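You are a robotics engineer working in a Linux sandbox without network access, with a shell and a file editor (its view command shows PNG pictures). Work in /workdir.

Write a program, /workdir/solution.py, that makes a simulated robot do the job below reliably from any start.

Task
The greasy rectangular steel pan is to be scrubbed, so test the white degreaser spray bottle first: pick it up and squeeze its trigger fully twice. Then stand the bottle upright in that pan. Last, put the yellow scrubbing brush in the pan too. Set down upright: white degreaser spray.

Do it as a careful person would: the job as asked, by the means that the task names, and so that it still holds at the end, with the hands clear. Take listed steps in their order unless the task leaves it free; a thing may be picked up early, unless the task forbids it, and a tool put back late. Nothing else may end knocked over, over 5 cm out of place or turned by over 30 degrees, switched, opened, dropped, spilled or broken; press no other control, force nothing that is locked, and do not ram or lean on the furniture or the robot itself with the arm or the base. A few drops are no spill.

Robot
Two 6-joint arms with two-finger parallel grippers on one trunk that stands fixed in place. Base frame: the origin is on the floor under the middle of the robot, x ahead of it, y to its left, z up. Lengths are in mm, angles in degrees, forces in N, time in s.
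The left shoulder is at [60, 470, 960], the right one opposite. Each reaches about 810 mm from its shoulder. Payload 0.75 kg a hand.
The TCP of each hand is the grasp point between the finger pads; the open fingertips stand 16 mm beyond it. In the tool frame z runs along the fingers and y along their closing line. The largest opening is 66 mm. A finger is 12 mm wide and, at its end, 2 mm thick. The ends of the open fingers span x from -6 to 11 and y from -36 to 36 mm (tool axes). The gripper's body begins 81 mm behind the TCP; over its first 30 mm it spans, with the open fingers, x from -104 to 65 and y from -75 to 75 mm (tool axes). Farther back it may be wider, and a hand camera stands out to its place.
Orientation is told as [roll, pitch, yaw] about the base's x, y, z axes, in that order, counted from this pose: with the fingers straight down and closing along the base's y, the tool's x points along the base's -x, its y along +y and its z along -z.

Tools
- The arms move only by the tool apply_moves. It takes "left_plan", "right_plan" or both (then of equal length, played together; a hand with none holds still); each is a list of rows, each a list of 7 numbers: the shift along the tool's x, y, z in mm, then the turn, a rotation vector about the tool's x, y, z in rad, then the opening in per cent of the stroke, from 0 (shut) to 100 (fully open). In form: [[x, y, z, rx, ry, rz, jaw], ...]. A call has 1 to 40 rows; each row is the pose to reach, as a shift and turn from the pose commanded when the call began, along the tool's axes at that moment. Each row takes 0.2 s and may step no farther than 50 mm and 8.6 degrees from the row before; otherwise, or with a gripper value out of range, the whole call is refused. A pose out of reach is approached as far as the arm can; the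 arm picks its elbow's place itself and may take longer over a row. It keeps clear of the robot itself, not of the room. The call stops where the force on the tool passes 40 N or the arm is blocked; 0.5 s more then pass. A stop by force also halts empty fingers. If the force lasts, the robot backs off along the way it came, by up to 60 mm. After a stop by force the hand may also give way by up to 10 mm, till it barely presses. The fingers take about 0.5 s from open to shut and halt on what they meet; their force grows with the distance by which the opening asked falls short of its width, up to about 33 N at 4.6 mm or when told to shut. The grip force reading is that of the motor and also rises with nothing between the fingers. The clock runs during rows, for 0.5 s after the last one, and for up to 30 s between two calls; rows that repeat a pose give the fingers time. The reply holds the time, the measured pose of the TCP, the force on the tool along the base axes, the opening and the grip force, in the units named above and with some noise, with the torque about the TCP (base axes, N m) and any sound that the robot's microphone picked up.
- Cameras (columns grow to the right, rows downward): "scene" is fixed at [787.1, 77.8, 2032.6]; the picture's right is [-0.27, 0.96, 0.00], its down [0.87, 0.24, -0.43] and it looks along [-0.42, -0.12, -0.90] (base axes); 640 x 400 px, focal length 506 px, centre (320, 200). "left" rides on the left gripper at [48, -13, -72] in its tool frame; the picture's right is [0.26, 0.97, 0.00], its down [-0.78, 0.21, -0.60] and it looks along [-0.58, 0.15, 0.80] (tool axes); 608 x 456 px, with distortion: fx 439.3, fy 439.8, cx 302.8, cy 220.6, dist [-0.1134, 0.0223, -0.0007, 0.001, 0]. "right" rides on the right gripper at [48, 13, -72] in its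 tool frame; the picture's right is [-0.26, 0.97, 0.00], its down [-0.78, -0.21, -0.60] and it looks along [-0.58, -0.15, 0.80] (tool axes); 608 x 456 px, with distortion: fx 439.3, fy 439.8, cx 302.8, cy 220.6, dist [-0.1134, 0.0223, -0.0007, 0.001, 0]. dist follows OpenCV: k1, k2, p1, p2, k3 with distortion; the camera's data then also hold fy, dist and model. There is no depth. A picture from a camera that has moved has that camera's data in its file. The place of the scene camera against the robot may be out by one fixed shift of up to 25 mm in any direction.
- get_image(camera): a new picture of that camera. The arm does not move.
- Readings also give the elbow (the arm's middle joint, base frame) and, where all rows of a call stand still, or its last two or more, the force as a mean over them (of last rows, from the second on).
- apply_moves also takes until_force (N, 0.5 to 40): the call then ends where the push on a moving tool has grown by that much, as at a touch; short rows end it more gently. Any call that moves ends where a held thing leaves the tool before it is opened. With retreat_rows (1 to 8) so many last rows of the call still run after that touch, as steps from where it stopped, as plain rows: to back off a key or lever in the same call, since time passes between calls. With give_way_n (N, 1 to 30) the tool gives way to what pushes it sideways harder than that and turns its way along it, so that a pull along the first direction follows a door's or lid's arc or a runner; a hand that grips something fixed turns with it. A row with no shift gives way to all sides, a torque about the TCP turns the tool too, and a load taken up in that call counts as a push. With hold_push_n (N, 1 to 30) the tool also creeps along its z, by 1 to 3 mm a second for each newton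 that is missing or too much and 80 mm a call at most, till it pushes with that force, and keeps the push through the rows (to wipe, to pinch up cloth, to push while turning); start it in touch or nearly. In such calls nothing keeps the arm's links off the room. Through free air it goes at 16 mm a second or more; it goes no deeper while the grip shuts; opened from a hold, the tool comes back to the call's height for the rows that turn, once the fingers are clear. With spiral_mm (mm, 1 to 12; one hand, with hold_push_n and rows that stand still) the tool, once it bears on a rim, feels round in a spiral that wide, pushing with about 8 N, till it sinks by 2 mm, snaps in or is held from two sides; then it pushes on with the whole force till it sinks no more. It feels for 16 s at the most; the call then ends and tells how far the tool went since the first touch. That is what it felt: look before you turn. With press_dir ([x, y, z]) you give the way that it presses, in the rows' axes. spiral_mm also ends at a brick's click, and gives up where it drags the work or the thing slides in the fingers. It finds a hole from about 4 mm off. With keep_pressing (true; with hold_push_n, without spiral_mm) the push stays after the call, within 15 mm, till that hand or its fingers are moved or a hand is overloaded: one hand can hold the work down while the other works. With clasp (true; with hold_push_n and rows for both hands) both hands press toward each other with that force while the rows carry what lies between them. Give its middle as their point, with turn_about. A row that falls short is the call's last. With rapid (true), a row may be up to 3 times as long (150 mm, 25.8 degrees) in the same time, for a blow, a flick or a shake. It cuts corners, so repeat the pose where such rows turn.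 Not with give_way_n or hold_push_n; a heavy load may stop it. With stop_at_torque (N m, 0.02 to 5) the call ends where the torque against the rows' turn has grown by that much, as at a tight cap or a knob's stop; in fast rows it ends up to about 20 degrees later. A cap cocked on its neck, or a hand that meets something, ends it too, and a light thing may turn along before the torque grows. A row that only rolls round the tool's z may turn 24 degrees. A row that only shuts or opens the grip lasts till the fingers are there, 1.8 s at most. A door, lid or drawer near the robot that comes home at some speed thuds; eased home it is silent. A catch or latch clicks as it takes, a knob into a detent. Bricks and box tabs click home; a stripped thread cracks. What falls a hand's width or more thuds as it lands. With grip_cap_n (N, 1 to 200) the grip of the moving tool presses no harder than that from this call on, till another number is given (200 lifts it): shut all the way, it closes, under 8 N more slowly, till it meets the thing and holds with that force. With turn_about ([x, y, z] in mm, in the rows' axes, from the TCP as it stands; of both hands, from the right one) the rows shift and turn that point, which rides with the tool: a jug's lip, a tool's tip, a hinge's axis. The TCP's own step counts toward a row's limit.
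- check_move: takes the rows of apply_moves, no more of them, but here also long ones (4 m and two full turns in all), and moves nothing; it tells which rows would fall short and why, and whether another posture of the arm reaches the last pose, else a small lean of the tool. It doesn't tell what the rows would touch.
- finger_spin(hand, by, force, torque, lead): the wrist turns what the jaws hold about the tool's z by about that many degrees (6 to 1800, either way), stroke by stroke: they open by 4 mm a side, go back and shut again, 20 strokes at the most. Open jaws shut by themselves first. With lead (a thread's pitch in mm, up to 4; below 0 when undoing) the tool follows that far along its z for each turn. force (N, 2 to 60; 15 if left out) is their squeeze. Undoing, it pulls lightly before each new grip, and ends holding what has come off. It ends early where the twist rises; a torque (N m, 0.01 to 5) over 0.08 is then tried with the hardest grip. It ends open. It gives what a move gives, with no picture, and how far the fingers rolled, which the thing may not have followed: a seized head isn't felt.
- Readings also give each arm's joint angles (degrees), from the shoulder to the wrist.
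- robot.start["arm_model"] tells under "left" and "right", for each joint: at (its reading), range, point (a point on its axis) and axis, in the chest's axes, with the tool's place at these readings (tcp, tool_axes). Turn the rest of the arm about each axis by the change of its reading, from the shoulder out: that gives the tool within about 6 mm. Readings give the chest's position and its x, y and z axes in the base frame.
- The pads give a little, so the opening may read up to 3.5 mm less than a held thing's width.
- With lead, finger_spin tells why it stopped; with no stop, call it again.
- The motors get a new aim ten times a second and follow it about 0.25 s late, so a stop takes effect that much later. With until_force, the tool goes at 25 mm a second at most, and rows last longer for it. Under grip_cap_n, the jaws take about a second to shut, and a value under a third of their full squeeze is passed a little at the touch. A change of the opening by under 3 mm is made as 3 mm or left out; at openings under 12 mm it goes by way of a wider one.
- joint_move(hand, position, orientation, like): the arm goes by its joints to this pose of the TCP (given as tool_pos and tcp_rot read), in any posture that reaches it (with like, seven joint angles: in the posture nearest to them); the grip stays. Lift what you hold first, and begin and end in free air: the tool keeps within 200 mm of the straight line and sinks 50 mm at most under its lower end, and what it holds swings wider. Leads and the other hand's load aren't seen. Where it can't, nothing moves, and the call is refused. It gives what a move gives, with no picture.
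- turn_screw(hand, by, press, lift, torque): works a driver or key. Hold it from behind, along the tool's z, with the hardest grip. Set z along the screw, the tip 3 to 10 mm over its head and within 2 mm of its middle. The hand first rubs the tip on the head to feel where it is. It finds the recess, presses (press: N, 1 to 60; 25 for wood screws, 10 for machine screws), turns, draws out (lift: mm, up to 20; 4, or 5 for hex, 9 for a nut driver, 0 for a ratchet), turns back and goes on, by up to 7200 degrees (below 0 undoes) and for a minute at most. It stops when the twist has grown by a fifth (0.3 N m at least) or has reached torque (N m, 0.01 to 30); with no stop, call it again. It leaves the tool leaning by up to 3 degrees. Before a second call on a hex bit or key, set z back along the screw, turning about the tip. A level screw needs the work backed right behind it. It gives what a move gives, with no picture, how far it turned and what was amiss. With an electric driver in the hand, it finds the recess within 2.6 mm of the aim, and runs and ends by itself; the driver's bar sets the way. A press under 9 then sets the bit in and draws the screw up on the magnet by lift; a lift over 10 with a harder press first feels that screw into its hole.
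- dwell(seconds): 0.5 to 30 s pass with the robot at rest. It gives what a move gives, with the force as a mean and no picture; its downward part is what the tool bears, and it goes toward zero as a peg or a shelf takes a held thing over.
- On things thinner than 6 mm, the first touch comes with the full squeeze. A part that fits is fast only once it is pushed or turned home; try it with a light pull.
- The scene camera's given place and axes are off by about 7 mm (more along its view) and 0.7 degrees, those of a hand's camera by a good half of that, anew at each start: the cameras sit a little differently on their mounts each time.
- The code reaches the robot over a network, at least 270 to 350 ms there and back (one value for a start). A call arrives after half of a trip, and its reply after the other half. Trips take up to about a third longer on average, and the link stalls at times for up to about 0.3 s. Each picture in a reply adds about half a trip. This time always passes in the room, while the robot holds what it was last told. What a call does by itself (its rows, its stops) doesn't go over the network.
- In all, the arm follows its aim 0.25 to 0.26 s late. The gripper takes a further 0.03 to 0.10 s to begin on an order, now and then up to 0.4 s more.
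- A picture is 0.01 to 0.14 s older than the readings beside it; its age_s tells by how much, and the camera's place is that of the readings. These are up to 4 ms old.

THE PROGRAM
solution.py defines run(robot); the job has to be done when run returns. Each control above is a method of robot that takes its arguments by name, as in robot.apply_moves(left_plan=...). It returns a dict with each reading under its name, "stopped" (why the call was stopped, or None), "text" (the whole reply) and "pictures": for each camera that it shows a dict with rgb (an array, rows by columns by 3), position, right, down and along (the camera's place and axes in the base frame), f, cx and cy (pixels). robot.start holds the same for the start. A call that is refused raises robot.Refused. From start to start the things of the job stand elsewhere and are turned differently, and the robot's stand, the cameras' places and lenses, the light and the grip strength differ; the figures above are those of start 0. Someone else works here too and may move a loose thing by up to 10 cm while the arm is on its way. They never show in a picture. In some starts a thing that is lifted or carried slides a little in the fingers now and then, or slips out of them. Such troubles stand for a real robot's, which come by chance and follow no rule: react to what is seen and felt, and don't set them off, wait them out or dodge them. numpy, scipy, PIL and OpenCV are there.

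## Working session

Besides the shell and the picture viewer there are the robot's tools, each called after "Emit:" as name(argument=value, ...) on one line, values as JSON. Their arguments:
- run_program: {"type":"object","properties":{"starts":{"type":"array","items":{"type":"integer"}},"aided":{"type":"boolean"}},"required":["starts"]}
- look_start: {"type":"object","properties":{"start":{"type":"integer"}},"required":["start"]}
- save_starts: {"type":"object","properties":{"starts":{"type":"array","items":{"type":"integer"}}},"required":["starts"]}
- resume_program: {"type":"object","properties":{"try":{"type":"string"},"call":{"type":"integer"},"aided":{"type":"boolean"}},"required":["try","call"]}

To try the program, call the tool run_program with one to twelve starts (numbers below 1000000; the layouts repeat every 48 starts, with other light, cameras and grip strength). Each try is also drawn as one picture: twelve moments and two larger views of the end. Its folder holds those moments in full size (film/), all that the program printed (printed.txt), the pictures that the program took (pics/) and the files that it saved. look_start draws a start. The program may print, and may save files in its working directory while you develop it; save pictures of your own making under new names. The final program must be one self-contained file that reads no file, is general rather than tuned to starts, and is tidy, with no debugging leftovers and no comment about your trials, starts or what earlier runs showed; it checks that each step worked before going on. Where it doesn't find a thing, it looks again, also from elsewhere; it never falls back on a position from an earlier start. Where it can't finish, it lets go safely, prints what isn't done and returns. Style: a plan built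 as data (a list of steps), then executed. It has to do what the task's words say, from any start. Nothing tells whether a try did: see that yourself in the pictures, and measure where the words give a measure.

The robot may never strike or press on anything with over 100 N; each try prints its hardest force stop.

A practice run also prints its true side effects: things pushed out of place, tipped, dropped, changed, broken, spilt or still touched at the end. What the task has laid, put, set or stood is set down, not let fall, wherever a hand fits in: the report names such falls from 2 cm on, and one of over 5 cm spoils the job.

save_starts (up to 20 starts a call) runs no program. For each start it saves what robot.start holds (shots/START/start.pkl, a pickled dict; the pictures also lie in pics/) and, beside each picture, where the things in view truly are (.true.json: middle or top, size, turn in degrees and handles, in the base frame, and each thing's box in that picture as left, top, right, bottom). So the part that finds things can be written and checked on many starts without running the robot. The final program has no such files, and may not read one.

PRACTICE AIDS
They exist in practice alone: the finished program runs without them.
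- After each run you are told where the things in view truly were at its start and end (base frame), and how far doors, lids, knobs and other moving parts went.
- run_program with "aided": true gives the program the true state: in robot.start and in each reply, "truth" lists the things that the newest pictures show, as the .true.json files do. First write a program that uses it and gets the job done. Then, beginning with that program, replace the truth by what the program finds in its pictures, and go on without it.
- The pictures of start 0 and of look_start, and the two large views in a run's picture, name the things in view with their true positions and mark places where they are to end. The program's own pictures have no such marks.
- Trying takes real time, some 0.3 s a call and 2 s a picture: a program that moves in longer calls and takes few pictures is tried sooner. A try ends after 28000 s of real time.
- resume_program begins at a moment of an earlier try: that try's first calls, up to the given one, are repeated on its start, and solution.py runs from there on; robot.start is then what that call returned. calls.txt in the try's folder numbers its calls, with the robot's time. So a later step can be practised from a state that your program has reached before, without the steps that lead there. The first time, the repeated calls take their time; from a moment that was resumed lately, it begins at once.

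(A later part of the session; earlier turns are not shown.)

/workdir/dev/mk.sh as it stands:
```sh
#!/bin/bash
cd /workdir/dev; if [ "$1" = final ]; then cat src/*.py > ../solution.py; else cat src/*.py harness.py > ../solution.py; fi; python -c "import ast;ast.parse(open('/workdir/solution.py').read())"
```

```bash
cd /workdir/dev; time python sim.py "range(0,48,12)" 2>&1 | tail -30; ./mk.sh final; cp -r src src_final1; wc ../solution.py; head -40 ../solution.py; grep -n "open(\|pickle\|truth\|os\.\|import " ../solution.py
```

```text
0 OK  17s (8, 'bottle:l:None') 559 561 sing 0 rbo rbr |
12 OK  31s (7, 'bottle:l:None') 578 564 sing 0 rbo rbo rbr |
24 OK  15s (9, 'bottle:l:None') 555 573 sing 0 rbo lbr |
36 OK  22s (9, 'bottle:l:None') 555 575 sing 0 rbo rbo rbr lbr |
  2298  13743 112152 ../solution.py
"""Tests the degreaser spray, stands it in the steel pan and lays the scrubbing brush beside it.

One hand holds the bottle by its neck while the other squeezes the trigger against the collar.
The job is the list PLAN at the end of this file. run() always takes the first step that isn't
done, so a step that went wrong, or was undone by someone, is taken up again.
"""

import heapq
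import itertools
import warnings
from contextlib import contextmanager
from dataclasses import dataclass
from functools import cache, cached_property, partial

import cv2
import numpy as np
from scipy.spatial.transform import Rotation


class Setback(Exception):
    """A step did not work; the plan is taken up again at the first thing that is still undone."""


class Refusal(Setback):
    """The robot refused a call, and nothing has moved."""


# ---------------------------------------------------------------- geometry
# A pose is a 4 x 4 matrix in the base frame; lengths in mm, angles in degrees.

UP = np.array([0.0, 0.0, 1.0])


def spin(axis, degrees):
    c, s = np.cos(np.radians(degrees)), np.sin(np.radians(degrees))
    i, j = {"x": (1, 2), "y": (2, 0), "z": (0, 1)}[axis]
    matrix = np.eye(3)
    matrix[i, i], matrix[i, j], matrix[j, i], matrix[j, j] = c, -s, s, c
    return matrix

8:import heapq
9:import itertools
10:import warnings
11:from contextlib import contextmanager
12:from dataclasses import dataclass
13:from functools import cache, cached_property, partial
15:import cv2
16:import numpy as np
17:from scipy.spatial.transform import Rotation
real	1m25.262s
user	1m24.958s
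sys	0m0.131s
```

Emit:
run_program(starts=[9001,9006,9011,9016,9021,9026,9031,9036,9041,9046,9051,9056], aided=false)

```text
start 9001: the program ran to its end; ended at 361 s after 170 calls; force stops 0; side effects: none; picture: runs/055_start9001/film.png
truly, at the start (base frame, mm): white degreaser spray middle [448.0, -166.0, 1010.0], turned 164.0 degrees; degreaser trigger middle [481.0, -175.0, 1120.0], turned to -0.0 degrees (shut 0.0, open 22.0); gastro pan top [378.0, 116.0, 859.0], turned -103.0 degrees; scrubbing brush middle [425.0, -325.0, 897.0], turned 81.0 degrees; steam pan middle [378.0, 116.0, 905.0], turned -103.0 degrees; carrot end middle [590.0, -125.0, 863.0], turned -10.0 degrees; stock pot lid middle [715.0, 40.0, 1069.0], turned 0.0 degrees; carrot end middle [630.0, -140.0, 863.0], turned -90.0 degrees
truly, at the end (base frame, mm): white degreaser spray middle [345.0, 172.0, 1014.0], turned -133.0 degrees; degreaser trigger middle [368.0, 197.0, 1124.0], turned to -0.0 degrees (shut 0.0, open 22.0); gastro pan top [378.0, 116.0, 859.0], turned -103.0 degrees; scrubbing brush middle [408.0, 76.0, 901.0], turned 61.0 degrees; steam pan middle [378.0, 116.0, 905.0], turned -103.0 degrees; baked-on ramekin middle [485.0, -650.0, 878.0], turned -90.0 degrees
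truly, parts that move: degreaser trigger turns from 0 (shut) to 22 (open) degrees: -0 at the start, -0 to 22 on the way, -0 at the end; utensil drawer slides from 0 (shut) to 400 (open) mm: 0 at the start, 0 to 0 on the way, 0 at the end; sanitiser pump slides from 0 (shut) to 20 (open) mm: -0 at the start, -0 to -0 on the way, -0 at the end
take the hands out of the view
find the pan, the bottle and the brush
pick up the bottle
bring the free hand to the trigger
squeeze the trigger fully
squeeze the trigger fully again
stand the bottle upright in the pan
pick up the brush
  setback: the brush has been moved
pick up the brush
put the brush in the pan
take the hands clear and look the work over
The job is done.

start 9006: the program ran to its end; ended at 405 s after 136 calls; force stops 0; side effects: degreaser is still touched; degreaser trigger is still touched; picture: runs/055_start9006/film.png
truly, at the start (base frame, mm): white degreaser spray middle [597.0, -184.0, 1010.0], turned -33.0 degrees; degreaser trigger middle [568.0, -166.0, 1120.0], turned to -0.0 degrees (shut 0.0, open 22.0); gastro pan top [428.0, 98.0, 859.0], turned 82.0 degrees; scrubbing brush middle [451.0, -401.0, 897.0], turned 68.0 degrees; steam pan middle [428.0, 98.0, 905.0], turned 82.0 degrees; sponge middle [700.0, 505.0, 871.0]
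truly, at the end (base frame, mm): white degreaser spray middle [396.0, 183.0, 1136.0], turned 12.0 degrees; degreaser trigger middle [370.0, 187.0, 1247.0], turned to -0.0 degrees (shut 0.0, open 22.0); gastro pan top [428.0, 98.0, 859.0], turned 82.0 degrees; scrubbing brush middle [451.0, -401.0, 897.0], turned 68.0 degrees; steam pan middle [428.0, 98.0, 905.0], turned 82.0 degrees
truly, parts that move: degreaser trigger turns from 0 (shut) to 22 (open) degrees: -0 at the start, -0 to 22 on the way, -0 at the end; dish soap pump slides from 0 (shut) to 20 (open) mm: -0 at the start, -0 to -0 on the way, -0 at the end; utensil drawer slides from 0 (shut) to 400 (open) mm: 0 at the start, 0 to 0 on the way, 0 at the end
take the hands out of the view
find the pan, the bottle and the brush
pick up the bottle
bring the free hand to the trigger
squeeze the trigger fully
squeeze the trigger fully again
stand the bottle upright in the pan
  setback: the right arm fell short of its way
stand the bottle upright in the pan
  setback: there is no free place on the counter for the bottle
stand the bottle upright in the pan
  setback: there is no free place on the counter for the bottle
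stand the bottle upright in the pan
  setback: there is no free place on the counter for the bottle
stand the bottle upright in the pan
  setback: there is no free place on the counter for the bottle
stand the bottle upright in the pan
  setback: there is no free place on the counter for the bottle
stand the bottle upright in the pan
  setback: there is no free place on the counter for the bottle
stand the bottle upright in the pan
  setback: there is no free place on the counter for the bottle
stand the bottle upright in the pan
  setback: there is no free place on the counter for the bottle
stand the bottle upright in the pan
  setback: there is no free place on the counter for the bottle
stand the bottle upright in the pan
  setback: there is no free place on the counter for the bottle
stand the bottle upright in the pan
  setback: there is no free place on the counter for the bottle
stand the bottle upright in the pan
  setback: there is no free place on the counter for the bottle
  setback: there is no free place on the counter for the bottle
  setback: there is no free place on the counter for the bottle
  setback: there is no free place on the counter for the bottle
  setback: a pose is out of the right arm's reach
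Not done: stand the bottle upright in the pan; pick up the brush; put the brush in the pan; take the hands clear and look the work over

start 9011: the program ran to its end; ended at 416 s after 197 calls; force stops 0; side effects: none; picture: runs/055_start9011/film.png
truly, at the start (base frame, mm): white degreaser spray middle [623.0, -170.0, 1010.0], turned 36.0 degrees; degreaser trigger middle [596.0, -190.0, 1120.0], turned to -0.0 degrees (shut 0.0, open 22.0); gastro pan top [516.0, 40.0, 859.0], turned 0.0 degrees; scrubbing brush middle [345.0, -293.0, 897.0], turned -40.0 degrees; steam pan middle [516.0, 40.0, 905.0], turned 0.0 degrees
truly, at the end (base frame, mm): white degreaser spray middle [586.0, 6.0, 1014.0], turned -45.0 degrees; degreaser trigger middle [562.0, 30.0, 1124.0], turned to -0.0 degrees (shut 0.0, open 22.0); gastro pan top [516.0, 40.0, 859.0], turned 0.0 degrees; scrubbing brush middle [461.0, 40.0, 901.0], turned 60.0 degrees; steam pan middle [516.0, 40.0, 905.0], turned 0.0 degrees
truly, parts that move: degreaser trigger turns from 0 (shut) to 22 (open) degrees: -0 at the start, -0 to 22 on the way, -0 at the end; sanitiser pump slides from 0 (shut) to 20 (open) mm: -0 at the start, -0 to -0 on the way, -0 at the end; dish soap pump slides from 0 (shut) to 20 (open) mm: -0 at the start, -0 to -0 on the way, -0 at the end; utensil drawer slides from 0 (shut) to 400 (open) mm: 0 at the start, 0 to 0 on the way, 0 at the end
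take the hands out of the view
find the pan, the bottle and the brush
pick up the bottle
bring the free hand to the trigger
pick up the bottle
bring the free hand to the trigger
squeeze the trigger fully
squeeze the trigger fully again
stand the bottle upright in the pan
pick up the brush
put the brush in the pan
take the hands clear and look the work over
The job is done.

start 9016: the program ran to its end; ended at 321 s after 152 calls; force stops 0; side effects: none; picture: runs/055_start9016/film.png
truly, at the start (base frame, mm): white degreaser spray middle [559.0, -227.0, 1010.0], turned 168.0 degrees; degreaser trigger middle [592.0, -234.0, 1120.0], turned to -0.0 degrees (shut 0.0, open 22.0); gastro pan top [373.0, 69.0, 859.0], turned -84.0 degrees; scrubbing brush middle [414.0, -245.0, 897.0], turned 52.0 degrees; steam pan middle [373.0, 69.0, 905.0], turned -84.0 degrees; baked-on ramekin middle [483.0, -650.0, 878.0], turned -90.0 degrees; sponge middle [700.0, 505.0, 871.0]
truly, at the end (base frame, mm): white degreaser spray middle [386.0, 123.0, 1014.0], turned -115.0 degrees; degreaser trigger middle [401.0, 153.0, 1124.0], turned to -0.0 degrees (shut 0.0, open 22.0); gastro pan top [373.0, 69.0, 859.0], turned -84.0 degrees; scrubbing brush middle [366.0, -17.0, 901.0], turned -10.0 degrees; steam pan middle [373.0, 69.0, 905.0], turned -84.0 degrees; baked-on ramekin middle [483.0, -650.0, 878.0], turned -90.0 degrees
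truly, parts that move: degreaser trigger turns from 0 (shut) to 22 (open) degrees: -0 at the start, -0 to 22 on the way, -0 at the end; utensil drawer slides from 0 (shut) to 400 (open) mm: 0 at the start, 0 to 0 on the way, 0 at the end; sanitiser pump slides from 0 (shut) to 20 (open) mm: -0 at the start, -0 to -0 on the way, -0 at the end; dish soap pump slides from 0 (shut) to 20 (open) mm: -0 at the start, -0 to -0 on the way, -0 at the end
take the hands out of the view
find the pan, the bottle and the brush
pick up the bottle
bring the free hand to the trigger
squeeze the trigger fully
squeeze the trigger fully again
stand the bottle upright in the pan
pick up the brush
put the brush in the pan
take the hands clear and look the work over
The job is done.

start 9021: the program ran to its end; ended at 575 s after 268 calls; force stops 0; side effects: none; picture: runs/055_start9021/film.png
truly, at the start (base frame, mm): white degreaser spray middle [649.0, -172.0, 1010.0], turned 164.0 degrees; degreaser trigger middle [682.0, -181.0, 1120.0], turned to -0.0 degrees (shut 0.0, open 22.0); gastro pan top [470.0, 143.0, 859.0], turned 0.0 degrees; scrubbing brush middle [429.0, -117.0, 897.0], turned 126.0 degrees; steam pan middle [470.0, 143.0, 905.0], turned 0.0 degrees; baked-on ramekin middle [580.0, -597.0, 878.0], turned -90.0 degrees
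truly, at the end (base frame, mm): white degreaser spray middle [407.0, 124.0, 1014.0], turned -93.0 degrees; gastro pan top [470.0, 143.0, 859.0], turned 0.0 degrees; scrubbing brush middle [538.0, 152.0, 901.0], turned -106.0 degrees; steam pan middle [470.0, 143.0, 905.0], turned 0.0 degrees
truly, parts that move: degreaser trigger turns from 0 (shut) to 22 (open) degrees: -0 at the start, -0 to 22 on the way, -0 at the end; dish soap pump slides from 0 (shut) to 20 (open) mm: -0 at the start, -0 to -0 on the way, -0 at the end; sanitiser pump slides from 0 (shut) to 20 (open) mm: -0 at the start, -0 to -0 on the way, -0 at the end
take the hands out of the view
find the pan, the bottle and the brush
pick up the bottle
bring the free hand to the trigger
pick up the bottle
bring the free hand to the trigger
squeeze the trigger fully
squeeze the trigger fully again
stand the bottle upright in the pan
pick up the brush
  setback: the right hand's camera doesn't see the brush
pick up the brush
put the brush in the pan
pick up the brush
put the brush in the pan
take the hands clear and look the work over
The job is done.

start 9026: the program ran to its end; ended at 374 s after 184 calls; force stops 0; side effects: none; picture: runs/055_start9026/film.png
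truly, at the start (base frame, mm): white degreaser spray middle [427.0, -38.0, 1010.0], turned -140.0 degrees; degreaser trigger middle [453.0, -16.0, 1120.0], turned to -0.0 degrees (shut 0.0, open 22.0); gastro pan top [404.0, 328.0, 859.0], turned -16.0 degrees; scrubbing brush middle [320.0, -192.0, 897.0], turned 176.0 degrees; steam pan middle [404.0, 328.0, 905.0], turned -16.0 degrees; baked-on ramekin middle [549.0, -450.0, 878.0], turned -90.0 degrees
truly, at the end (base frame, mm): white degreaser spray middle [478.0, 358.0, 1014.0], turned -93.0 degrees; gastro pan top [404.0, 328.0, 859.0], turned -17.0 degrees; scrubbing brush middle [367.0, 302.0, 901.0], turned -33.0 degrees; steam pan middle [404.0, 328.0, 905.0], turned -17.0 degrees
truly, parts that move: degreaser trigger turns from 0 (shut) to 22 (open) degrees: -0 at the start, -0 to 22 on the way, -0 at the end; utensil drawer slides from 0 (shut) to 400 (open) mm: 0 at the start, 0 to 0 on the way, 0 at the end; dish soap pump slides from 0 (shut) to 20 (open) mm: -0 at the start, -0 to -0 on the way, -0 at the end; sanitiser pump slides from 0 (shut) to 20 (open) mm: -0 at the start, -0 to -0 on the way, -0 at the end
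take the hands out of the view
find the pan, the bottle and the brush
pick up the bottle
bring the free hand to the trigger
squeeze the trigger fully
squeeze the trigger fully again
stand the bottle upright in the pan
pick up the brush
put the brush in the pan
pick up the brush
put the brush in the pan
take the hands clear and look the work over
The job is done.

start 9031: the program ran to its end; ended at 342 s after 154 calls; force stops 0; side effects: none; picture: runs/055_start9031/film.png
truly, at the start (base frame, mm): white degreaser spray middle [561.0, -134.0, 1010.0], turned -23.0 degrees; degreaser trigger middle [530.0, -121.0, 1120.0], turned to -0.0 degrees (shut 0.0, open 22.0); gastro pan top [371.0, 182.0, 859.0], turned 87.0 degrees; scrubbing brush middle [337.0, -120.0, 897.0], turned 111.0 degrees; steam pan middle [371.0, 182.0, 905.0], turned 87.0 degrees; baked-on ramekin middle [580.0, -515.0, 878.0], turned -90.0 degrees
truly, at the end (base frame, mm): white degreaser spray middle [390.0, 98.0, 1014.0], turned -34.0 degrees; degreaser trigger middle [362.0, 116.0, 1124.0], turned to -0.0 degrees (shut 0.0, open 22.0); gastro pan top [371.0, 182.0, 859.0], turned 87.0 degrees; scrubbing brush middle [370.0, 243.0, 901.0], turned 146.0 degrees; steam pan middle [371.0, 182.0, 905.0], turned 87.0 degrees
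truly, parts that move: degreaser trigger turns from 0 (shut) to 22 (open) degrees: -0 at the start, -0 to 22 on the way, -0 at the end; sanitiser pump slides from 0 (shut) to 20 (open) mm: -0 at the start, -0 to -0 on the way, -0 at the end; utensil drawer slides from 0 (shut) to 400 (open) mm: 0 at the start, 0 to 0 on the way, 0 at the end; dish soap pump slides from 0 (shut) to 20 (open) mm: -0 at the start, -0 to -0 on the way, -0 at the end; towel drawer slides from 0 (shut) to 400 (open) mm: 0 at the start, 0 to 0 on the way, 0 at the end
take the hands out of the view
find the pan, the bottle and the brush
pick up the bottle
bring the free hand to the trigger
squeeze the trigger fully
squeeze the trigger fully again
stand the bottle upright in the pan
pick up the brush
put the brush in the pan
take the hands clear and look the work over
The job is done.

start 9036: the program ran to its end; ended at 358 s after 157 calls; force stops 0; side effects: none; picture: runs/055_start9036/film.png
truly, at the start (base frame, mm): white degreaser spray middle [543.0, -191.0, 1010.0], turned -24.0 degrees; degreaser trigger middle [512.0, -177.0, 1120.0], turned to -0.0 degrees (shut 0.0, open 22.0); gastro pan top [435.0, 106.0, 859.0], turned -154.0 degrees; scrubbing brush middle [444.0, -433.0, 897.0], turned 159.0 degrees; steam pan middle [435.0, 106.0, 905.0], turned -154.0 degrees
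truly, at the end (base frame, mm): white degreaser spray middle [504.0, 108.0, 1014.0], turned -29.0 degrees; degreaser trigger middle [475.0, 124.0, 1124.0], turned to -0.0 degrees (shut 0.0, open 22.0); gastro pan top [435.0, 106.0, 859.0], turned -154.0 degrees; scrubbing brush middle [386.0, 72.0, 901.0], turned -91.0 degrees; steam pan middle [435.0, 106.0, 905.0], turned -154.0 degrees
truly, parts that move: degreaser trigger turns from 0 (shut) to 22 (open) degrees: -0 at the start, -0 to 22 on the way, -0 at the end; sanitiser pump slides from 0 (shut) to 20 (open) mm: -0 at the start, -0 to -0 on the way, -0 at the end; dish soap pump slides from 0 (shut) to 20 (open) mm: -0 at the start, -0 to -0 on the way, -0 at the end; utensil drawer slides from 0 (shut) to 400 (open) mm: 0 at the start, 0 to 0 on the way, 0 at the end
take the hands out of the view
find the pan, the bottle and the brush
pick up the bottle
bring the free hand to the trigger
squeeze the trigger fully
squeeze the trigger fully again
stand the bottle upright in the pan
pick up the brush
put the brush in the pan
take the hands clear and look the work over
The job is done.

start 9041: the program ran to its end; ended at 416 s after 191 calls; force stops 0; side effects: none; picture: runs/055_start9041/film.png
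truly, at the start (base frame, mm): white degreaser spray middle [611.0, -370.0, 1010.0], turned 15.0 degrees; degreaser trigger middle [578.0, -379.0, 1120.0], turned to -0.0 degrees (shut 0.0, open 22.0); gastro pan top [414.0, 101.0, 859.0], turned -160.0 degrees; scrubbing brush middle [383.0, -452.0, 897.0], turned 178.0 degrees; steam pan middle [414.0, 101.0, 905.0], turned -160.0 degrees; sponge middle [700.0, 505.0, 871.0]
truly, at the end (base frame, mm): white degreaser spray middle [484.0, 100.0, 1014.0], turned -35.0 degrees; degreaser trigger middle [456.0, 119.0, 1124.0], turned to -0.0 degrees (shut 0.0, open 22.0); gastro pan top [414.0, 101.0, 859.0], turned -160.0 degrees; scrubbing brush middle [365.0, 69.0, 901.0], turned -99.0 degrees; steam pan middle [414.0, 101.0, 905.0], turned -160.0 degrees
truly, parts that move: degreaser trigger turns from 0 (shut) to 22 (open) degrees: -0 at the start, -0 to 22 on the way, -0 at the end; utensil drawer slides from 0 (shut) to 400 (open) mm: 0 at the start, 0 to 0 on the way, 0 at the end; sanitiser pump slides from 0 (shut) to 20 (open) mm: -0 at the start, -0 to -0 on the way, -0 at the end; dish soap pump slides from 0 (shut) to 20 (open) mm: -0 at the start, -0 to -0 on the way, -0 at the end
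take the hands out of the view
find the pan, the bottle and the brush
pick up the bottle
bring the free hand to the trigger
pick up the bottle
bring the free hand to the trigger
squeeze the trigger fully
squeeze the trigger fully again
stand the bottle upright in the pan
pick up the brush
put the brush in the pan
take the hands clear and look the work over
The job is done.

start 9046: the program ran to its end; ended at 302 s after 151 calls; force stops 0; side effects: none; picture: runs/055_start9046/film.png
truly, at the start (base frame, mm): white degreaser spray middle [493.0, -243.0, 1010.0], turned -159.0 degrees; degreaser trigger middle [524.0, -231.0, 1120.0], turned to -0.0 degrees (shut 0.0, open 22.0); gastro pan top [380.0, -8.0, 859.0], turned -3.0 degrees; scrubbing brush middle [435.0, -374.0, 897.0], turned 161.0 degrees; steam pan middle [380.0, -8.0, 905.0], turned -3.0 degrees; sponge middle [700.0, 455.0, 871.0]
truly, at the end (base frame, mm): white degreaser spray middle [461.0, 25.0, 1014.0], turned -173.0 degrees; degreaser trigger middle [494.0, 29.0, 1124.0], turned to -0.0 degrees (shut 0.0, open 22.0); gastro pan top [380.0, -8.0, 859.0], turned -3.0 degrees; scrubbing brush middle [317.0, -24.0, 901.0], turned -80.0 degrees; steam pan middle [380.0, -8.0, 905.0], turned -3.0 degrees
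truly, parts that move: degreaser trigger turns from 0 (shut) to 22 (open) degrees: -0 at the start, -0 to 22 on the way, -0 at the end; utensil drawer slides from 0 (shut) to 400 (open) mm: 0 at the start, 0 to 0 on the way, 0 at the end; towel drawer slides from 0 (shut) to 400 (open) mm: 0 at the start, 0 to 0 on the way, 0 at the end
take the hands out of the view
find the pan, the bottle and the brush
pick up the bottle
bring the free hand to the trigger
squeeze the trigger fully
squeeze the trigger fully again
stand the bottle upright in the pan
pick up the brush
put the brush in the pan
take the hands clear and look the work over
The job is done.

start 9051: the program ran to its end; ended at 643 s after 291 calls; force stops 0; side effects: none; picture: runs/055_start9051/film.png
truly, at the start (base frame, mm): white degreaser spray middle [556.0, -313.0, 1010.0], turned -14.0 degrees; degreaser trigger middle [523.0, -304.0, 1120.0], turned to -0.0 degrees (shut 0.0, open 22.0); gastro pan top [419.0, 103.0, 859.0], turned 31.0 degrees; scrubbing brush middle [374.0, -196.0, 897.0], turned -16.0 degrees; steam pan middle [419.0, 103.0, 905.0], turned 31.0 degrees; sponge middle [700.0, 505.0, 871.0]
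truly, at the end (base frame, mm): white degreaser spray middle [510.0, 100.0, 1014.0], turned -138.0 degrees; degreaser trigger middle [536.0, 122.0, 1124.0], turned to -0.0 degrees (shut 0.0, open 22.0); gastro pan top [419.0, 103.0, 859.0], turned 31.0 degrees; scrubbing brush middle [363.0, 72.0, 901.0], turned 109.0 degrees; steam pan middle [419.0, 103.0, 905.0], turned 31.0 degrees
truly, parts that move: degreaser trigger turns from 0 (shut) to 22 (open) degrees: -0 at the start, -0 to 22 on the way, -0 at the end; sanitiser pump slides from 0 (shut) to 20 (open) mm: -0 at the start, -0 to -0 on the way, -0 at the end; utensil drawer slides from 0 (shut) to 400 (open) mm: 0 at the start, 0 to 0 on the way, 0 at the end; dish soap pump slides from 0 (shut) to 20 (open) mm: -0 at the start, -0 to -0 on the way, -0 at the end
take the hands out of the view
find the pan, the bottle and the brush
pick up the bottle
bring the free hand to the trigger
pick up the bottle
bring the free hand to the trigger
pick up the bottle
  setback: the bottle has been moved
pick up the bottle
bring the free hand to the trigger
pick up the bottle
  setback: the bottle is turned otherwise than it seemed
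pick up the bottle
  setback: the bottle is turned otherwise than it seemed
pick up the bottle
bring the free hand to the trigger
squeeze the trigger fully
squeeze the trigger fully again
stand the bottle upright in the pan
pick up the brush
put the brush in the pan
take the hands clear and look the work over
The job is done.

start 9056: the program ran to its end; ended at 467 s after 225 calls; force stops 0; side effects: none; picture: runs/055_start9056/film.png
truly, at the start (base frame, mm): white degreaser spray middle [667.0, -155.0, 1010.0], turned -9.0 degrees; degreaser trigger middle [633.0, -150.0, 1120.0], turned to -0.0 degrees (shut 0.0, open 22.0); gastro pan top [536.0, 128.0, 859.0], turned -12.0 degrees; scrubbing brush middle [488.0, -354.0, 897.0], turned -161.0 degrees; steam pan middle [536.0, 128.0, 905.0], turned -12.0 degrees
truly, at the end (base frame, mm): white degreaser spray middle [592.0, 60.0, 1014.0], turned 66.0 degrees; gastro pan top [536.0, 128.0, 859.0], turned -12.0 degrees; scrubbing brush middle [547.0, 168.0, 901.0], turned 10.0 degrees; steam pan middle [536.0, 128.0, 905.0], turned -12.0 degrees
truly, parts that move: degreaser trigger turns from 0 (shut) to 22 (open) degrees: -0 at the start, -0 to 22 on the way, -0 at the end; sanitiser pump slides from 0 (shut) to 20 (open) mm: -0 at the start, -0 to -0 on the way, -0 at the end; dish soap pump slides from 0 (shut) to 20 (open) mm: -0 at the start, -0 to -0 on the way, -0 at the end; utensil drawer slides from 0 (shut) to 400 (open) mm: 0 at the start, 0 to 0 on the way, 0 at the end
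take the hands out of the view
find the pan, the bottle and the brush
pick up the bottle
bring the free hand to the trigger
pick up the bottle
bring the free hand to the trigger
squeeze the trigger fully
squeeze the trigger fully again
stand the bottle upright in the pan
pick up the brush
put the brush in the pan
pick up the brush
put the brush in the pan
take the hands clear and look the work over
The job is done.
```

View /workdir/runs/055_start9006/film.png

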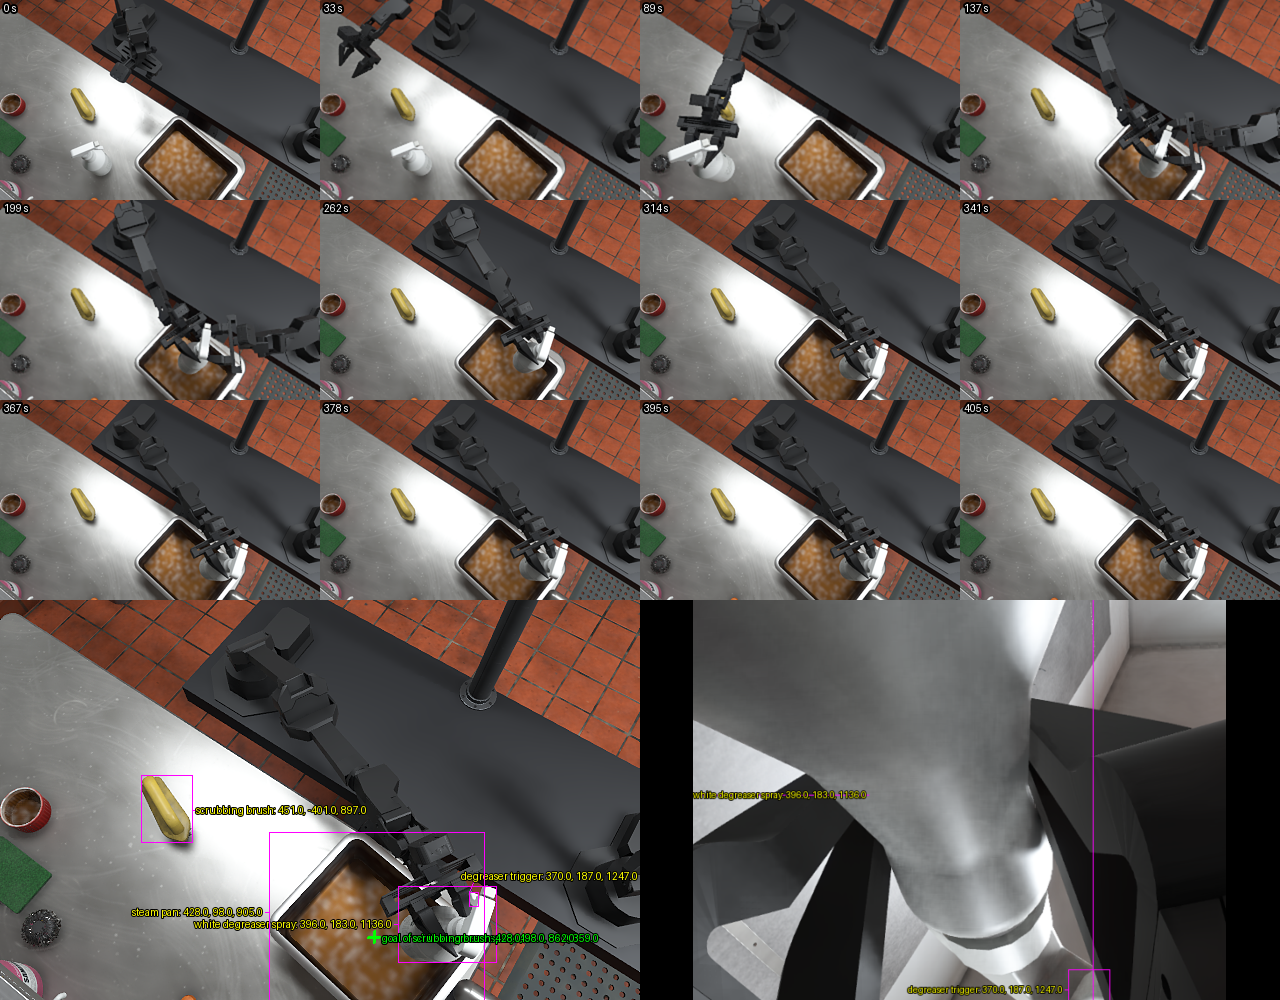

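```bash
cd /workdir/runs/055_start9006; ls; tail -50 calls.txt | cut -c1-260
```

```text
calls.txt
film
film.png
pics
printed.txt
solution.py
87 233.4 s get_image
88 246.8 s apply_moves
89 255.7 s apply_moves
90 259.4 s apply_moves
91 261.2 s apply_moves
92 261.7 s get_image
93 262.5 s get_image
94 271.8 s apply_moves
95 275.5 s apply_moves
96 283.2 s apply_moves
97 289.1 s apply_moves
98 289.6 s get_image
99 294.8 s apply_moves
100 295.2 s get_image
101 296.1 s get_image
102 297.2 s get_image
103 304.2 s get_image
104 305.2 s get_image
105 306.1 s get_image
106 313.3 s get_image
107 314.3 s get_image
108 315.2 s get_image
109 322.1 s get_image
110 323.1 s get_image
111 324.1 s get_image
112 331.0 s get_image
113 331.9 s get_image
114 332.8 s get_image
115 339.8 s get_image
116 340.7 s get_image
117 341.6 s get_image
118 348.5 s get_image
119 349.6 s get_image
120 350.5 s get_image
121 358.1 s get_image
122 359.1 s get_image
123 360.0 s get_image
124 367.5 s get_image
125 368.4 s get_image
126 369.3 s get_image
127 376.9 s get_image
128 377.9 s get_image
129 378.8 s get_image
130 386.3 s get_image
131 387.3 s get_image
132 388.2 s get_image
133 395.4 s get_image
134 396.3 s get_image
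135 397.2 s get_image
136 404.4 s get_image
```

```bash
cd /workdir/dev; cat src/b_kin.py src/e_space.py src/f_robot.py
```

```text
# ---------------------------------------------------------------- arm kinematics
# A posture is the six moving joints: waist, shoulder, elbow, forearm roll, wrist bend, hand roll.

SIDE = {"left": 1.0, "right": -1.0}
OTHER = {"left": "right", "right": "left"}
UPPER_ARM, UPPER_ARM_BEND, FOREARM, HAND = 305.9, 11.3, 300.0, 200.0
JOINT_LOW = np.array([-175, -104, 2, -175, -105, -175])
JOINT_HIGH = np.array([175, 70, 178, 175, 126, 175])
PARKED = np.array([-40.0, -42, 100, 0, 95, 0])
FINGERS_DOWN = np.diag([-1.0, 1.0, -1.0])
FINGERS_LEVEL = spin("y", -90) @ FINGERS_DOWN


def shoulder(hand):
    return np.array([60.0, 470.0 * SIDE[hand], 960.0])


def tool_pose(place, bearing, dip, roll=0.0):
    """Fingers pointing along `bearing`, `dip` degrees below level; the camera is underneath."""
    return pose_of(place, spin("z", bearing) @ spin("y", dip) @ FINGERS_LEVEL @ spin("z", roll))


def forward(hand, posture):
    """The tool's pose, the elbow and the wrist in a posture."""
    sense = -SIDE[hand]
    waist = spin("z", sense * posture[0])
    elbow = shoulder(hand) + UPPER_ARM * (waist @ spin("y", posture[1] + UPPER_ARM_BEND))[:, 2]
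    forearm = waist @ spin("y", posture[1] + posture[2] - 90)
    wrist = elbow + FOREARM * forearm[:, 0]
    axes = forearm @ spin("x", sense * posture[3]) @ spin("y", posture[4]) @ spin("x", sense * posture[5])
    axes = axes @ FINGERS_LEVEL
    return pose_of(wrist + HAND * axes[:, 2], axes), elbow, wrist


def stretch(hand, pose):
    """How far the wrist is from the shoulder when the tool has this pose."""
    return np.linalg.norm(pose[:3, 3] - HAND * pose[:3, 2] - shoulder(hand))


def postures(hand, pose, margin=3.0):
    """The elbow-up postures that reach a pose, `margin` degrees inside the joints' limits."""
    wrist = pose[:3, 3] - HAND * pose[:3, 2] - shoulder(hand)
    span = np.linalg.norm(wrist)
    if not 100 < span < UPPER_ARM + FOREARM - 2:
        return []
    bearing, rise = heading(wrist), np.degrees(np.arcsin(wrist[2] / span))
    at_shoulder = np.degrees(np.arccos((UPPER_ARM ** 2 + span ** 2 - FOREARM ** 2) / (2 * UPPER_ARM * span)))
    at_wrist = np.degrees(np.arccos((FOREARM ** 2 + span ** 2 - UPPER_ARM ** 2) / (2 * FOREARM * span)))
    lean, dip = 90 - rise - at_shoulder - UPPER_ARM_BEND, at_wrist - rise
    rest = (spin("z", bearing) @ spin("y", dip)).T @ pose[:3, :3] @ FINGERS_LEVEL.T
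    sense, found = -SIDE[hand], []
    for s in (1, -1):
        posture = np.array([sense * bearing, lean, dip + 90 - lean,
                            sense * heading((-s * rest[2, 0], s * rest[1, 0])),
                            s * np.degrees(np.arccos(np.clip(rest[0, 0], -1, 1))),
                            sense * heading((s * rest[0, 2], s * rest[0, 1]))])
        if (posture >= JOINT_LOW + margin).all() and (posture <= JOINT_HIGH - margin).all():
            found.append(posture)
    return found


def nearest_posture(hand, pose, like):
    return min(postures(hand, pose), key=lambda p: np.abs(p - like).sum(), default=None)


def posture_with(hand, arm_joints, axes, like):
    """The posture with these waist, shoulder and elbow angles that gives the tool these axes, or None."""
    wrist = forward(hand, (*arm_joints, 0, 0, 0))[2]
    return nearest_posture(hand, pose_of(wrist + HAND * axes[:, 2], axes), like)


def leaning(hand, posture, lean):
    """The posture with another shoulder angle but the tool's height and axes kept, or None."""
    tool, _, wrist = forward(hand, posture)
    drop = shoulder(hand)[2] + UPPER_ARM * np.cos(np.radians(lean + UPPER_ARM_BEND)) - wrist[2]
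    elbow = np.degrees(np.arcsin(np.clip(drop / FOREARM, -1, 1))) + 90 - lean
    return posture_with(hand, (posture[0], lean, elbow), tool[:3, :3], posture) if elbow > 25 else None


# The bottle is near the payload: far out, the shoulder can hold it and lean forward, but not draw it back.
LADEN_MASSES = np.array([0.85, 0.93, 0.98])     # at the elbow, the wrist and the tool, kg
MOST_MOMENT = 1.13                              # kg m


def overload(hand, posture):
    """By how much the weight of an arm with the bottle is beyond what its shoulder can draw back."""
    tool, elbow, wrist = forward(hand, posture)
    outward = spin("z", -SIDE[hand] * posture[0])[:, 0]
    return LADEN_MASSES @ (np.array([elbow, wrist, tool[:3, 3]]) - shoulder(hand)) @ outward / 1000 - MOST_MOMENT


def farthest_lean(hand, posture):
    """The largest shoulder angle from which an arm with the bottle can come to this posture."""
    lean = posture[1]
    while (outer := leaning(hand, posture, lean + 2)) is not None and overload(hand, outer) < -0.01:
        lean += 2
    return lean + 0.5


# ---------------------------------------------------------------- clearance
# A solid is a list of boxes (low corner, high corner, radius added all round). What moves is
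# checked as a cloud of points against such boxes.

BOTTLE_SOLID = [((0, 0, 10), (0, 0, 140), BOTTLE_RADIUS), ((0, 0, 140), (0, 0, 265), 19),
                ((-35, -10, 272), (55, 10, BOTTLE_HEIGHT), 0), ((30, -5, 237), (55, 5, 290), 0)]
BRUSH_SOLID = [((-62, -12, 0), (62, 12, 15), 20), ((-62, -5, 33), (55, 5, BRUSH_HEIGHT - 9), 9)]
PAN_SOLID = [box for low, high, inside in ((0, 50, PAN_BOTTOM + 3), (50, PAN_HEIGHT, PAN_MOUTH - 3))
             for s in (-1, 1) for box in (
                 ((s * inside[0], 10 - PAN_OUTSIDE[1], low), (s * PAN_OUTSIDE[0], PAN_OUTSIDE[1] - 10, high), 0),
                 ((10 - PAN_OUTSIDE[0], s * inside[1], low), (PAN_OUTSIDE[0] - 10, s * PAN_OUTSIDE[1], high), 0))]
SOLID = {"bottle": BOTTLE_SOLID, "brush": BRUSH_SOLID, "pan": PAN_SOLID}
LOOK = {"bottle": BOTTLE, "brush": BRUSH, "pan": PAN}
GRIPPER_SOLID = [((-38, -77, -110), (25, 77, -70), 0), ((-118, -25, -150), (-38, 25, -88), 0),
                 ((25, -32, -105), (68, 32, -68), 0), ((-42, -42, -215), (38, 42, -110), 0)]
TRUNK_SOLID = [((-150, -110, 0), (40, 110, 1500), 0), ((-100, -350, 0), (80, 350, 930), 0)]
LINK_RADIUS = 45.0


def finger_solid(opening):
    return [((-half, side * opening / 2, back), (half, side * (opening / 2 + thick), front), 0) for side in (-1, 1)
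            for back, front, half, thick in ((-8, 16, 9, 8), (-38, -8, 18, 20), (-70, -38, 27, 30))]


def corners_of(low, high, radius=0):
    low, high = np.minimum(low, high) - radius, np.maximum(low, high) + radius
    return np.array(list(itertools.product(*zip(low, high))), float)


def cloud_of(solid, spacing=32):
    """Points along the edges of a solid's boxes."""
    points = []
    for low, high, _ in solid:
        marks = [np.linspace(a, b, int(abs(b - a) // spacing) + 2) for a, b in zip(low, high)]
        points += [p for p in itertools.product(*marks) if sum(v in ends for v, *ends in zip(p, low, high)) >= 2]
    return np.array(points, float)


NARROW_OPENING = 45.0       # enough for the brush's handle, where room is short
HAND_CLOUD, NARROW_CLOUD = (cloud_of(GRIPPER_SOLID + finger_solid(width)) for width in (FULL_OPENING, NARROW_OPENING))
CLOUD = {"bottle": np.concatenate([lathe((0, 42), (50, 42), (100, 42), (146, 42), (191, 20))[::2],
                                   *BOTTLE_HEAD, *TRIGGER]),
         "brush": slab((0, 16, 33), (-81, 16), (-74, 24), (-40, 27), (0, 29), (42, 32), (70, 17), (82, 4))}


def link_pose(start, end):
    """A frame at `start` whose x runs to `end`."""
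    along = end - start
    rise = np.degrees(np.arctan2(along[2], np.hypot(*along[:2])))
    return pose_of(start, spin("z", heading(along)) @ spin("y", -rise))


def arm_solids(hand, posture, opening):
    """An arm as a list of (solid, pose)."""
    tool, elbow, wrist = forward(hand, posture)
    return [(GRIPPER_SOLID + finger_solid(opening), tool),
            ([((0, 0, 0), (FOREARM, 0, 0), LINK_RADIUS)], link_pose(elbow, wrist)),
            ([((0, 0, 0), (UPPER_ARM, 0, 0), LINK_RADIUS)], link_pose(shoulder(hand), elbow))]


class Obstacles:
    def __init__(self, solids):
        boxes = [(pose, np.array(low, float), np.array(high, float), radius)
                 for solid, pose in solids for low, high, radius in solid]
        self.axes = np.array([pose[:3, :3] for pose, _, _, _ in boxes])
        self.middles = np.array([apply(pose, (low + high) / 2) for pose, low, high, _ in boxes])[:, None]
        self.halves = np.array([abs(high - low) / 2 for _, low, high, _ in boxes])[:, None]
        self.radii = np.array([radius for _, _, _, radius in boxes])[:, None]

    def gaps(self, points):
        """For each point, how far it is from the nearest box; below zero inside one."""
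        beyond = np.abs((points - self.middles) @ self.axes) - self.halves
        outside = np.linalg.norm(np.maximum(beyond, 0), axis=2)
        return (outside + np.minimum(beyond.max(2), 0) - self.radii).min(0)

    def gap(self, cloud, pose):
        return self.gaps(apply(pose, cloud)).min()

    def arm_gap(self, hand, posture, cloud=HAND_CLOUD):
        tool, elbow, wrist = forward(hand, posture)
        forearm = np.linspace(elbow, wrist, 7)
        gaps = self.gaps(np.concatenate([forearm, apply(tool, cloud)]))
        return min(gaps[:7].min() - LINK_RADIUS, gaps[7:].min())


def joint_path(start, goal):
    """The postures on the way when all joints turn evenly from one posture to another."""
    return list(np.linspace(start, goal, int(np.abs(goal - start).max() // 3) + 2))


def joins(a, b):
    """Whether the postures of two nearby poses join up; a straight wrist's two rolls may turn against each other."""
    return np.abs(a - b).max() < 60 or max(abs(a[4]), abs(b[4])) < 5 and abs((a - b)[3] + (a - b)[5]) < 20


def line_path(hand, start, goal):
    """The postures that take the tool straight from a posture to a pose; None if out of reach."""
    origin, path = forward(hand, start)[0], [start]
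    count = int(max(distance(origin, goal) / 10, angle_between(origin, goal) / 2)) + 1
    for share in np.arange(1, count + 1) / count:
        posture = nearest_posture(hand, blend(origin, goal, share), path[-1])
        if posture is None or not joins(posture, path[-1]):
            return None
        path.append(posture)
    return path


def eased(hand, path):
    """A path as an arm with the bottle can go it: where the shoulder can't draw back, the elbow keeps the height."""
    result = path[:1]
    for posture in path[1:]:
        steps = [leaning(hand, posture, lean) for lean in np.arange(result[-1][1], posture[1], -2)]
        if any(step is None for step in steps):
            return None
        if steps and overload(hand, steps[0]) > 0:
            result.append(steps[0])
        else:
            result += (steps if len(steps) > 1 else []) + [posture]
    return result if all(joins(*pair) for pair in itertools.pairwise(result)) else None


def level_path(hand, start, goal):
    """Like joint_path, but for an arm with the bottle, which stays upright; None where it can't."""
    first, last = forward(hand, start)[0], forward(hand, goal)[0]
    count = int(max(np.abs(goal - start)[:3].max(), angle_between(first, last)) / 1.5) + 1
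    path = [start]
    for share in np.arange(1, count + 1) / count:
        posture = posture_with(hand, (start + share * (goal - start))[:3], blend(first, last, share)[:3, :3], path[-1])
        if posture is None or not joins(posture, path[-1]):
            return None
        path.append(posture)
    return eased(hand, path)


def stops_near(hand, posture, most_lean):
    """Postures that have the tool above, or above and behind, where a posture has it."""
    tool = forward(hand, posture)[0]
    stops = [nearest_posture(hand, shifted(backed(tool, back), up * UP), posture)
             for up, back in ((50, 0), (100, 0), (60, 80), (200, 60), (200, 160))]
    stops = [leaning(hand, stop, most_lean) if stop is not None and stop[1] > most_lean else stop for stop in stops]
    return [stop for stop in stops if stop is not None]


def swung(hand, start, goal):
    """The posture, if any, that has the goal's waist and tool axes with the start's shoulder and elbow."""
    posture = posture_with(hand, (goal[0], *start[1:3]), forward(hand, goal)[0][:3, :3], goal)
    return [] if posture is None else [posture]


def detours_near(posture):
    """Postures that have the arm drawn in, raised or swung aside from a posture."""
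    shapes = PARKED[1:], (-8, 50, 0, 110, posture[5]), (posture[1] - 12, posture[2] + 12, *posture[3:])
    return [np.array([posture[0] + aside, *shape]) for aside in (0, -18, 18) for shape in shapes]


def free_route(hand, start, goal, fields, cloud, level, roomy):
    """The legs of a way between two postures that keeps about `roomy` mm from all obstacles, or None.

    `fields` lists obstacles with how sure they are. Near its ends the way may be as close to them as these are."""
    ends = [(forward(hand, posture)[0], [field.arm_gap(hand, posture, cloud) for field, _ in fields])
            for posture in (start, goal)]

    def narrowness(leg):
        worst = 0.0
        for posture in leg[len(leg) // 2:] + leg[:len(leg) // 2]:
            tool = forward(hand, posture)[0]
            for k, (field, sureness) in enumerate(fields):
                wanted = min(roomy, *(gaps[k] - 4 + 0.15 * distance(tool, end) for end, gaps in ends))
                worst = max(worst, sureness * (wanted - field.arm_gap(hand, posture, cloud)))
            if worst > 0.7 * roomy:
                return np.inf
        return 12 * max(worst - 2, 0)

    def awkwardness(leg):
        """Following a line, a nearly straight wrist has to whirl about."""
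        return 2 * sum(abs(b[3] - a[3]) + 2 for a, b in itertools.pairwise(leg) if abs(b[4]) < 6) if level else 0

    def length(a, b):
        return np.linalg.norm((a - b) * (1, 1, 1, 0.4, 0.4, 0.4))

    most_lean = max(farthest_lean(hand, goal) - 0.5, start[1]) if level else np.inf
    stops = [goal] + stops_near(hand, start, most_lean) + stops_near(hand, goal, most_lean)
    stops += swung(hand, start, goal) if level else detours_near(start) + detours_near(goal)
    # A* over the stops; a leg is worked out only when its turn comes, and then queued again with its extra costs.
    order, reached = itertools.count(), set()
    queue = [(0.0, next(order), 0.0, -1, [[start]], True)]
    while queue:
        bound, _, cost, stop, legs, checked = heapq.heappop(queue)
        if stop in reached:
            continue
        if not checked:
            leg = level_path(hand, legs[-1][-1], stops[stop]) if level else joint_path(legs[-1][-1], stops[stop])
            extra = np.inf if leg is None else narrowness(leg) + awkwardness(leg)
            if extra < np.inf:
                heapq.heappush(queue, (bound + extra, next(order), cost + extra, stop, legs + [leg], True))
        elif stop == 0:
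            return legs[1:]
        else:
            reached.add(stop)
            for k, posture in enumerate(stops):
                further = cost + 15 + length(legs[-1][-1], posture)
                heapq.heappush(queue, (further + length(posture, goal), next(order), further, k, legs, False))
    return None

# ---------------------------------------------------------------- robot

# A soft joint hangs below its aim by SAG times the weight on it, and trails the aim in the sense
# of its last motion by STICK plus STICK_BY_WEIGHT times that weight. Moves aim ahead by as much.
MASSES = np.array([0.3, 0.5, 0.5])      # at the elbow, the wrist and the tool, kg
LOAD = {None: 0.0, "brush": 0.05, "bottle": 0.45}
SAG = np.array([0, 2.5, 1.1, 3.0, 3.0, 0])
STICK = np.array([0.12, 0.35, 0.4, 0.2, 0.25, 0.2])
STICK_BY_WEIGHT = np.array([0, 1.2, 0.2, 0, 0, 0])
EMPTY_OPENING = 12.0
SWING = np.array([32, 25, 32, 60, 50, 60])      # the most that each joint turns in one joint_move


class Arm:
    def __init__(self, rig, hand):
        self.rig, self.hand = rig, hand
        self.jaw = 100.0
        self.held, self.grip = None, None       # what it holds, and the tool's pose in that thing's frame
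        self.fresh = None                       # the grip before the thing could slide
        self.way_out = []                       # the poses that take the hand back out from a thing
        self.goal, self.shunned = None, []      # the pose that it last set out for, and those that ended badly
        self.sense = np.zeros(6)                # how each joint moved last, -1 to 1
        self.lead = self.lag(self.posture)      # how far the joints' aims are ahead of them
        self.mount = None                       # the camera's pose in the tool's frame

    def reading(self, name):
        return self.rig.readings[f"{self.hand}_{name}"]

    @property
    def pose(self):
        turn = Rotation.from_euler("xyz", self.reading("tcp_rot"), degrees=True).as_matrix()
        return pose_of(self.reading("tool_pos"), turn @ FINGERS_DOWN)

    @property
    def posture(self):
        joints = np.delete(self.reading("joint angles"), 2)
        exact = nearest_posture(self.hand, self.pose, joints)
        return exact if exact is not None and np.abs(exact - joints).max() < 3 else joints

    @property
    def lean(self):
        return int(np.ceil(self.posture[1]))

    @property
    def opening(self):
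        return self.reading("opening")

    @property
    def load_pose(self):
        return self.pose @ inverse(self.grip)

    @property
    def load_height(self):
        return apply(self.load_pose, CLOUD[self.held])[:, 2].min()

    @property
    def cloud(self):
        """Points of the hand and of what it holds, in the tool's frame."""
        if self.held is None:
            return HAND_CLOUD
        return np.concatenate([HAND_CLOUD, apply(inverse(self.grip), CLOUD[self.held])])

    def lag(self, posture):
        def energy(joints):
            tool, elbow, wrist = forward(self.hand, joints)
            return (MASSES @ (elbow[2], wrist[2], tool[2, 3]) + LOAD[self.held] * tool[2, 3]) / 1000

        level = energy(posture)
        weight = np.array([energy(posture + nudge) - level for nudge in np.degrees(1e-3) * np.eye(6)]) / 1e-3
        return SAG * weight + self.sense * (STICK + STICK_BY_WEIGHT * np.abs(weight))

    def aim_for(self, posture, coming_from):
        """The pose to command so that the arm comes to rest in this posture."""
        self.sense = np.clip(self.sense + (posture - coming_from) / 0.15, -1, 1)
        if self.held == "bottle" and posture[1] < coming_from[1] + 1e-3 and overload(self.hand, posture) > 0:
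            self.sense[1] = 0
        self.lead = self.lag(posture)
        return forward(self.hand, posture + self.lead)[0]

    def follow(self, path, pace):
        """Plays a path of postures smoothly, at up to `pace` mm a row."""
        path = np.array(path)
        places = np.array([forward(self.hand, posture)[0][:3, 3] for posture in path])
        effort = np.maximum(np.linalg.norm(np.diff(places, axis=0), axis=1) / pace,
                            np.abs(np.diff(path, axis=0)).max(1) / min(0.4 * pace, 5))
        effort = np.concatenate([[0], np.cumsum(effort + 1e-6)])
        share = np.linspace(0, 1, int(1.3 * effort[-1]) + 3)
        marks = effort[-1] * (share - 0.3 * np.sin(2 * np.pi * share) / (2 * np.pi))
        steps = np.stack([np.interp(marks, effort, joint) for joint in path.T], axis=1)
        aims = [forward(self.hand, steps[0] + self.lead)[0]]
        early = path[0] - (path[min(2, len(path) - 1)] - path[0])
        for posture, before in zip(steps, [early, *steps]):
            aim, last = self.aim_for(posture, before), aims[-1]
            parts = int(max(distance(last, aim) / 30, angle_between(last, aim) / 7.5)) + 1
            aims += [blend(last, aim, (k + 1) / parts) for k in range(parts)]
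        aims.append(aims[-1])
        for first in range(0, len(aims) - 1, 40):
            moves = [inverse(aims[first]) @ aim for aim in aims[first + 1:first + 41]]
            rows = [[*move[:3, 3].tolist(), *turn_vector(move[:3, :3]).tolist(), self.jaw] for move in moves]
            if "out of reach" in self.rig.call("apply_moves", **{f"{self.hand}_plan": rows})["text"]:
                if distance(self.pose, forward(self.hand, path[-1])[0]) < 12:
                    return
                self.sense = np.zeros(6)
                self.lead = self.lag(self.posture)
                raise Setback(f"the {self.hand} arm fell short of its way")

    def path_through(self, goals, start=None):
        """The postures that take the tool straight from pose to pose, or None."""
        path = [self.posture if start is None else start]
        for goal in goals:
            leg = line_path(self.hand, path[-1], goal)
            if leg and self.held == "bottle":
                leg = eased(self.hand, leg)
            if leg is None:
                return None
            path += leg[1:]
        return path

    def move(self, *goals, pace=20.0):
        """Takes the tool straight from pose to pose; gives the pose where it is to come to rest."""
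        path = self.path_through(goals)
        if path is None:
            raise Setback(f"a pose is out of the {self.hand} arm's reach")
        self.follow(path, pace)
        return forward(self.hand, path[-1])[0]

    def settle(self, goal, within, pace=20.0):
        """Moves to a pose, and again while the joints' friction leaves the tool too far from it."""
        for _ in range(3):
            if distance(self.move(goal, pace=pace), self.pose) <= within:
                break

    def swing(self, goal):
        """Goes by the joints to a posture, in steps too short for the robot to choose another way."""
        start = self.posture
        for posture in np.linspace(start, goal, int((np.abs(goal - start) / SWING).max()) + 2)[1:]:
            sense, lead = self.sense, self.lead
            aim = self.aim_for(posture, self.posture)
            with warnings.catch_warnings(action="ignore"):
                angles = Rotation.from_matrix(aim[:3, :3] @ FINGERS_DOWN).as_euler("xyz", degrees=True)
            try:
                self.rig.call("joint_move", hand=self.hand, position=aim[:3, 3].tolist(),
                              orientation=angles.tolist(), like=np.insert(posture, 2, 0).tolist())
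            except Refusal:
                self.sense, self.lead = sense, lead
                self.follow(joint_path(self.posture, posture), 20)

    def set_jaw(self, opening, rows=2):
        """Opens or shuts the fingers (opening in mm) and gives the reply."""
        self.jaw = float(np.clip(100 * opening / FULL_OPENING, 0, 100))
        return self.rig.call("apply_moves", **{f"{self.hand}_plan": [[0, 0, 0, 0, 0, 0, self.jaw]] * rows})

    def calibrate(self, picture):
        """Finds how the camera really sits from where the open fingers show in its picture."""
        view = View(picture, inverse(self.pose) @ View.camera_of(picture))
        axes = view.camera[:3, :3]
        _, pose, shift = view.search(FINGERS, [pose_of(d * axes[:, 2]) for d in range(-12, 13, 4)], 40, 2)[0]
        guess = shifted(pose, axes[:, :2] @ shift * 100 / view.f)
        fingers = view.fit(FINGERS, guess, np.array([8, 8, 8, 0.3, 0.3, 0.3]), (12, 8, 8, 5, 3, 3))
        self.mount = inverse(fingers.pose) @ view.camera
        return fingers.score

    def look(self, past_fingers=True):
        view = View(self.rig.picture(self.hand), self.pose @ self.mount)
        if past_fingers:
            view.hide(finger_parts(self.opening), self.pose, 8)
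        return view


class Rig:
    """The robot with its newest readings."""

    def __init__(self, robot):
        self.robot, self.readings = robot, dict(robot.start)
        self.arms = {hand: Arm(self, hand) for hand in SIDE}

    def call(self, name, **arguments):
        try:
            reply = getattr(self.robot, name)(**arguments)
        except self.robot.Refused as refusal:
            raise Refusal(f"a move was refused: {refusal}") from None
        self.readings.update(reply)
        for hand, arm in self.arms.items():
            if reply.get("stopped") and (f"{hand}_plan" in arguments or arguments.get("hand") == hand):
                arm.lead = np.zeros(6)      # a stop sets the aim back to where the arm is
        for arm in self.arms.values():
            if arm.held and arm.opening < EMPTY_OPENING:
                lost, arm.held = arm.held, None
                raise Setback(f"the {lost} slipped out of the {arm.hand} hand")
        if reply.get("stopped"):
            raise Setback(f"a move was stopped: {reply['stopped']}")
        return reply

    def picture(self, camera):
        return self.call("get_image", camera=camera)["pictures"][camera]

    def other(self, arm):
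        return self.arms[OTHER[arm.hand]]

    def holding(self, name):
        return next((arm for arm in self.arms.values() if arm.held == name), None)
```

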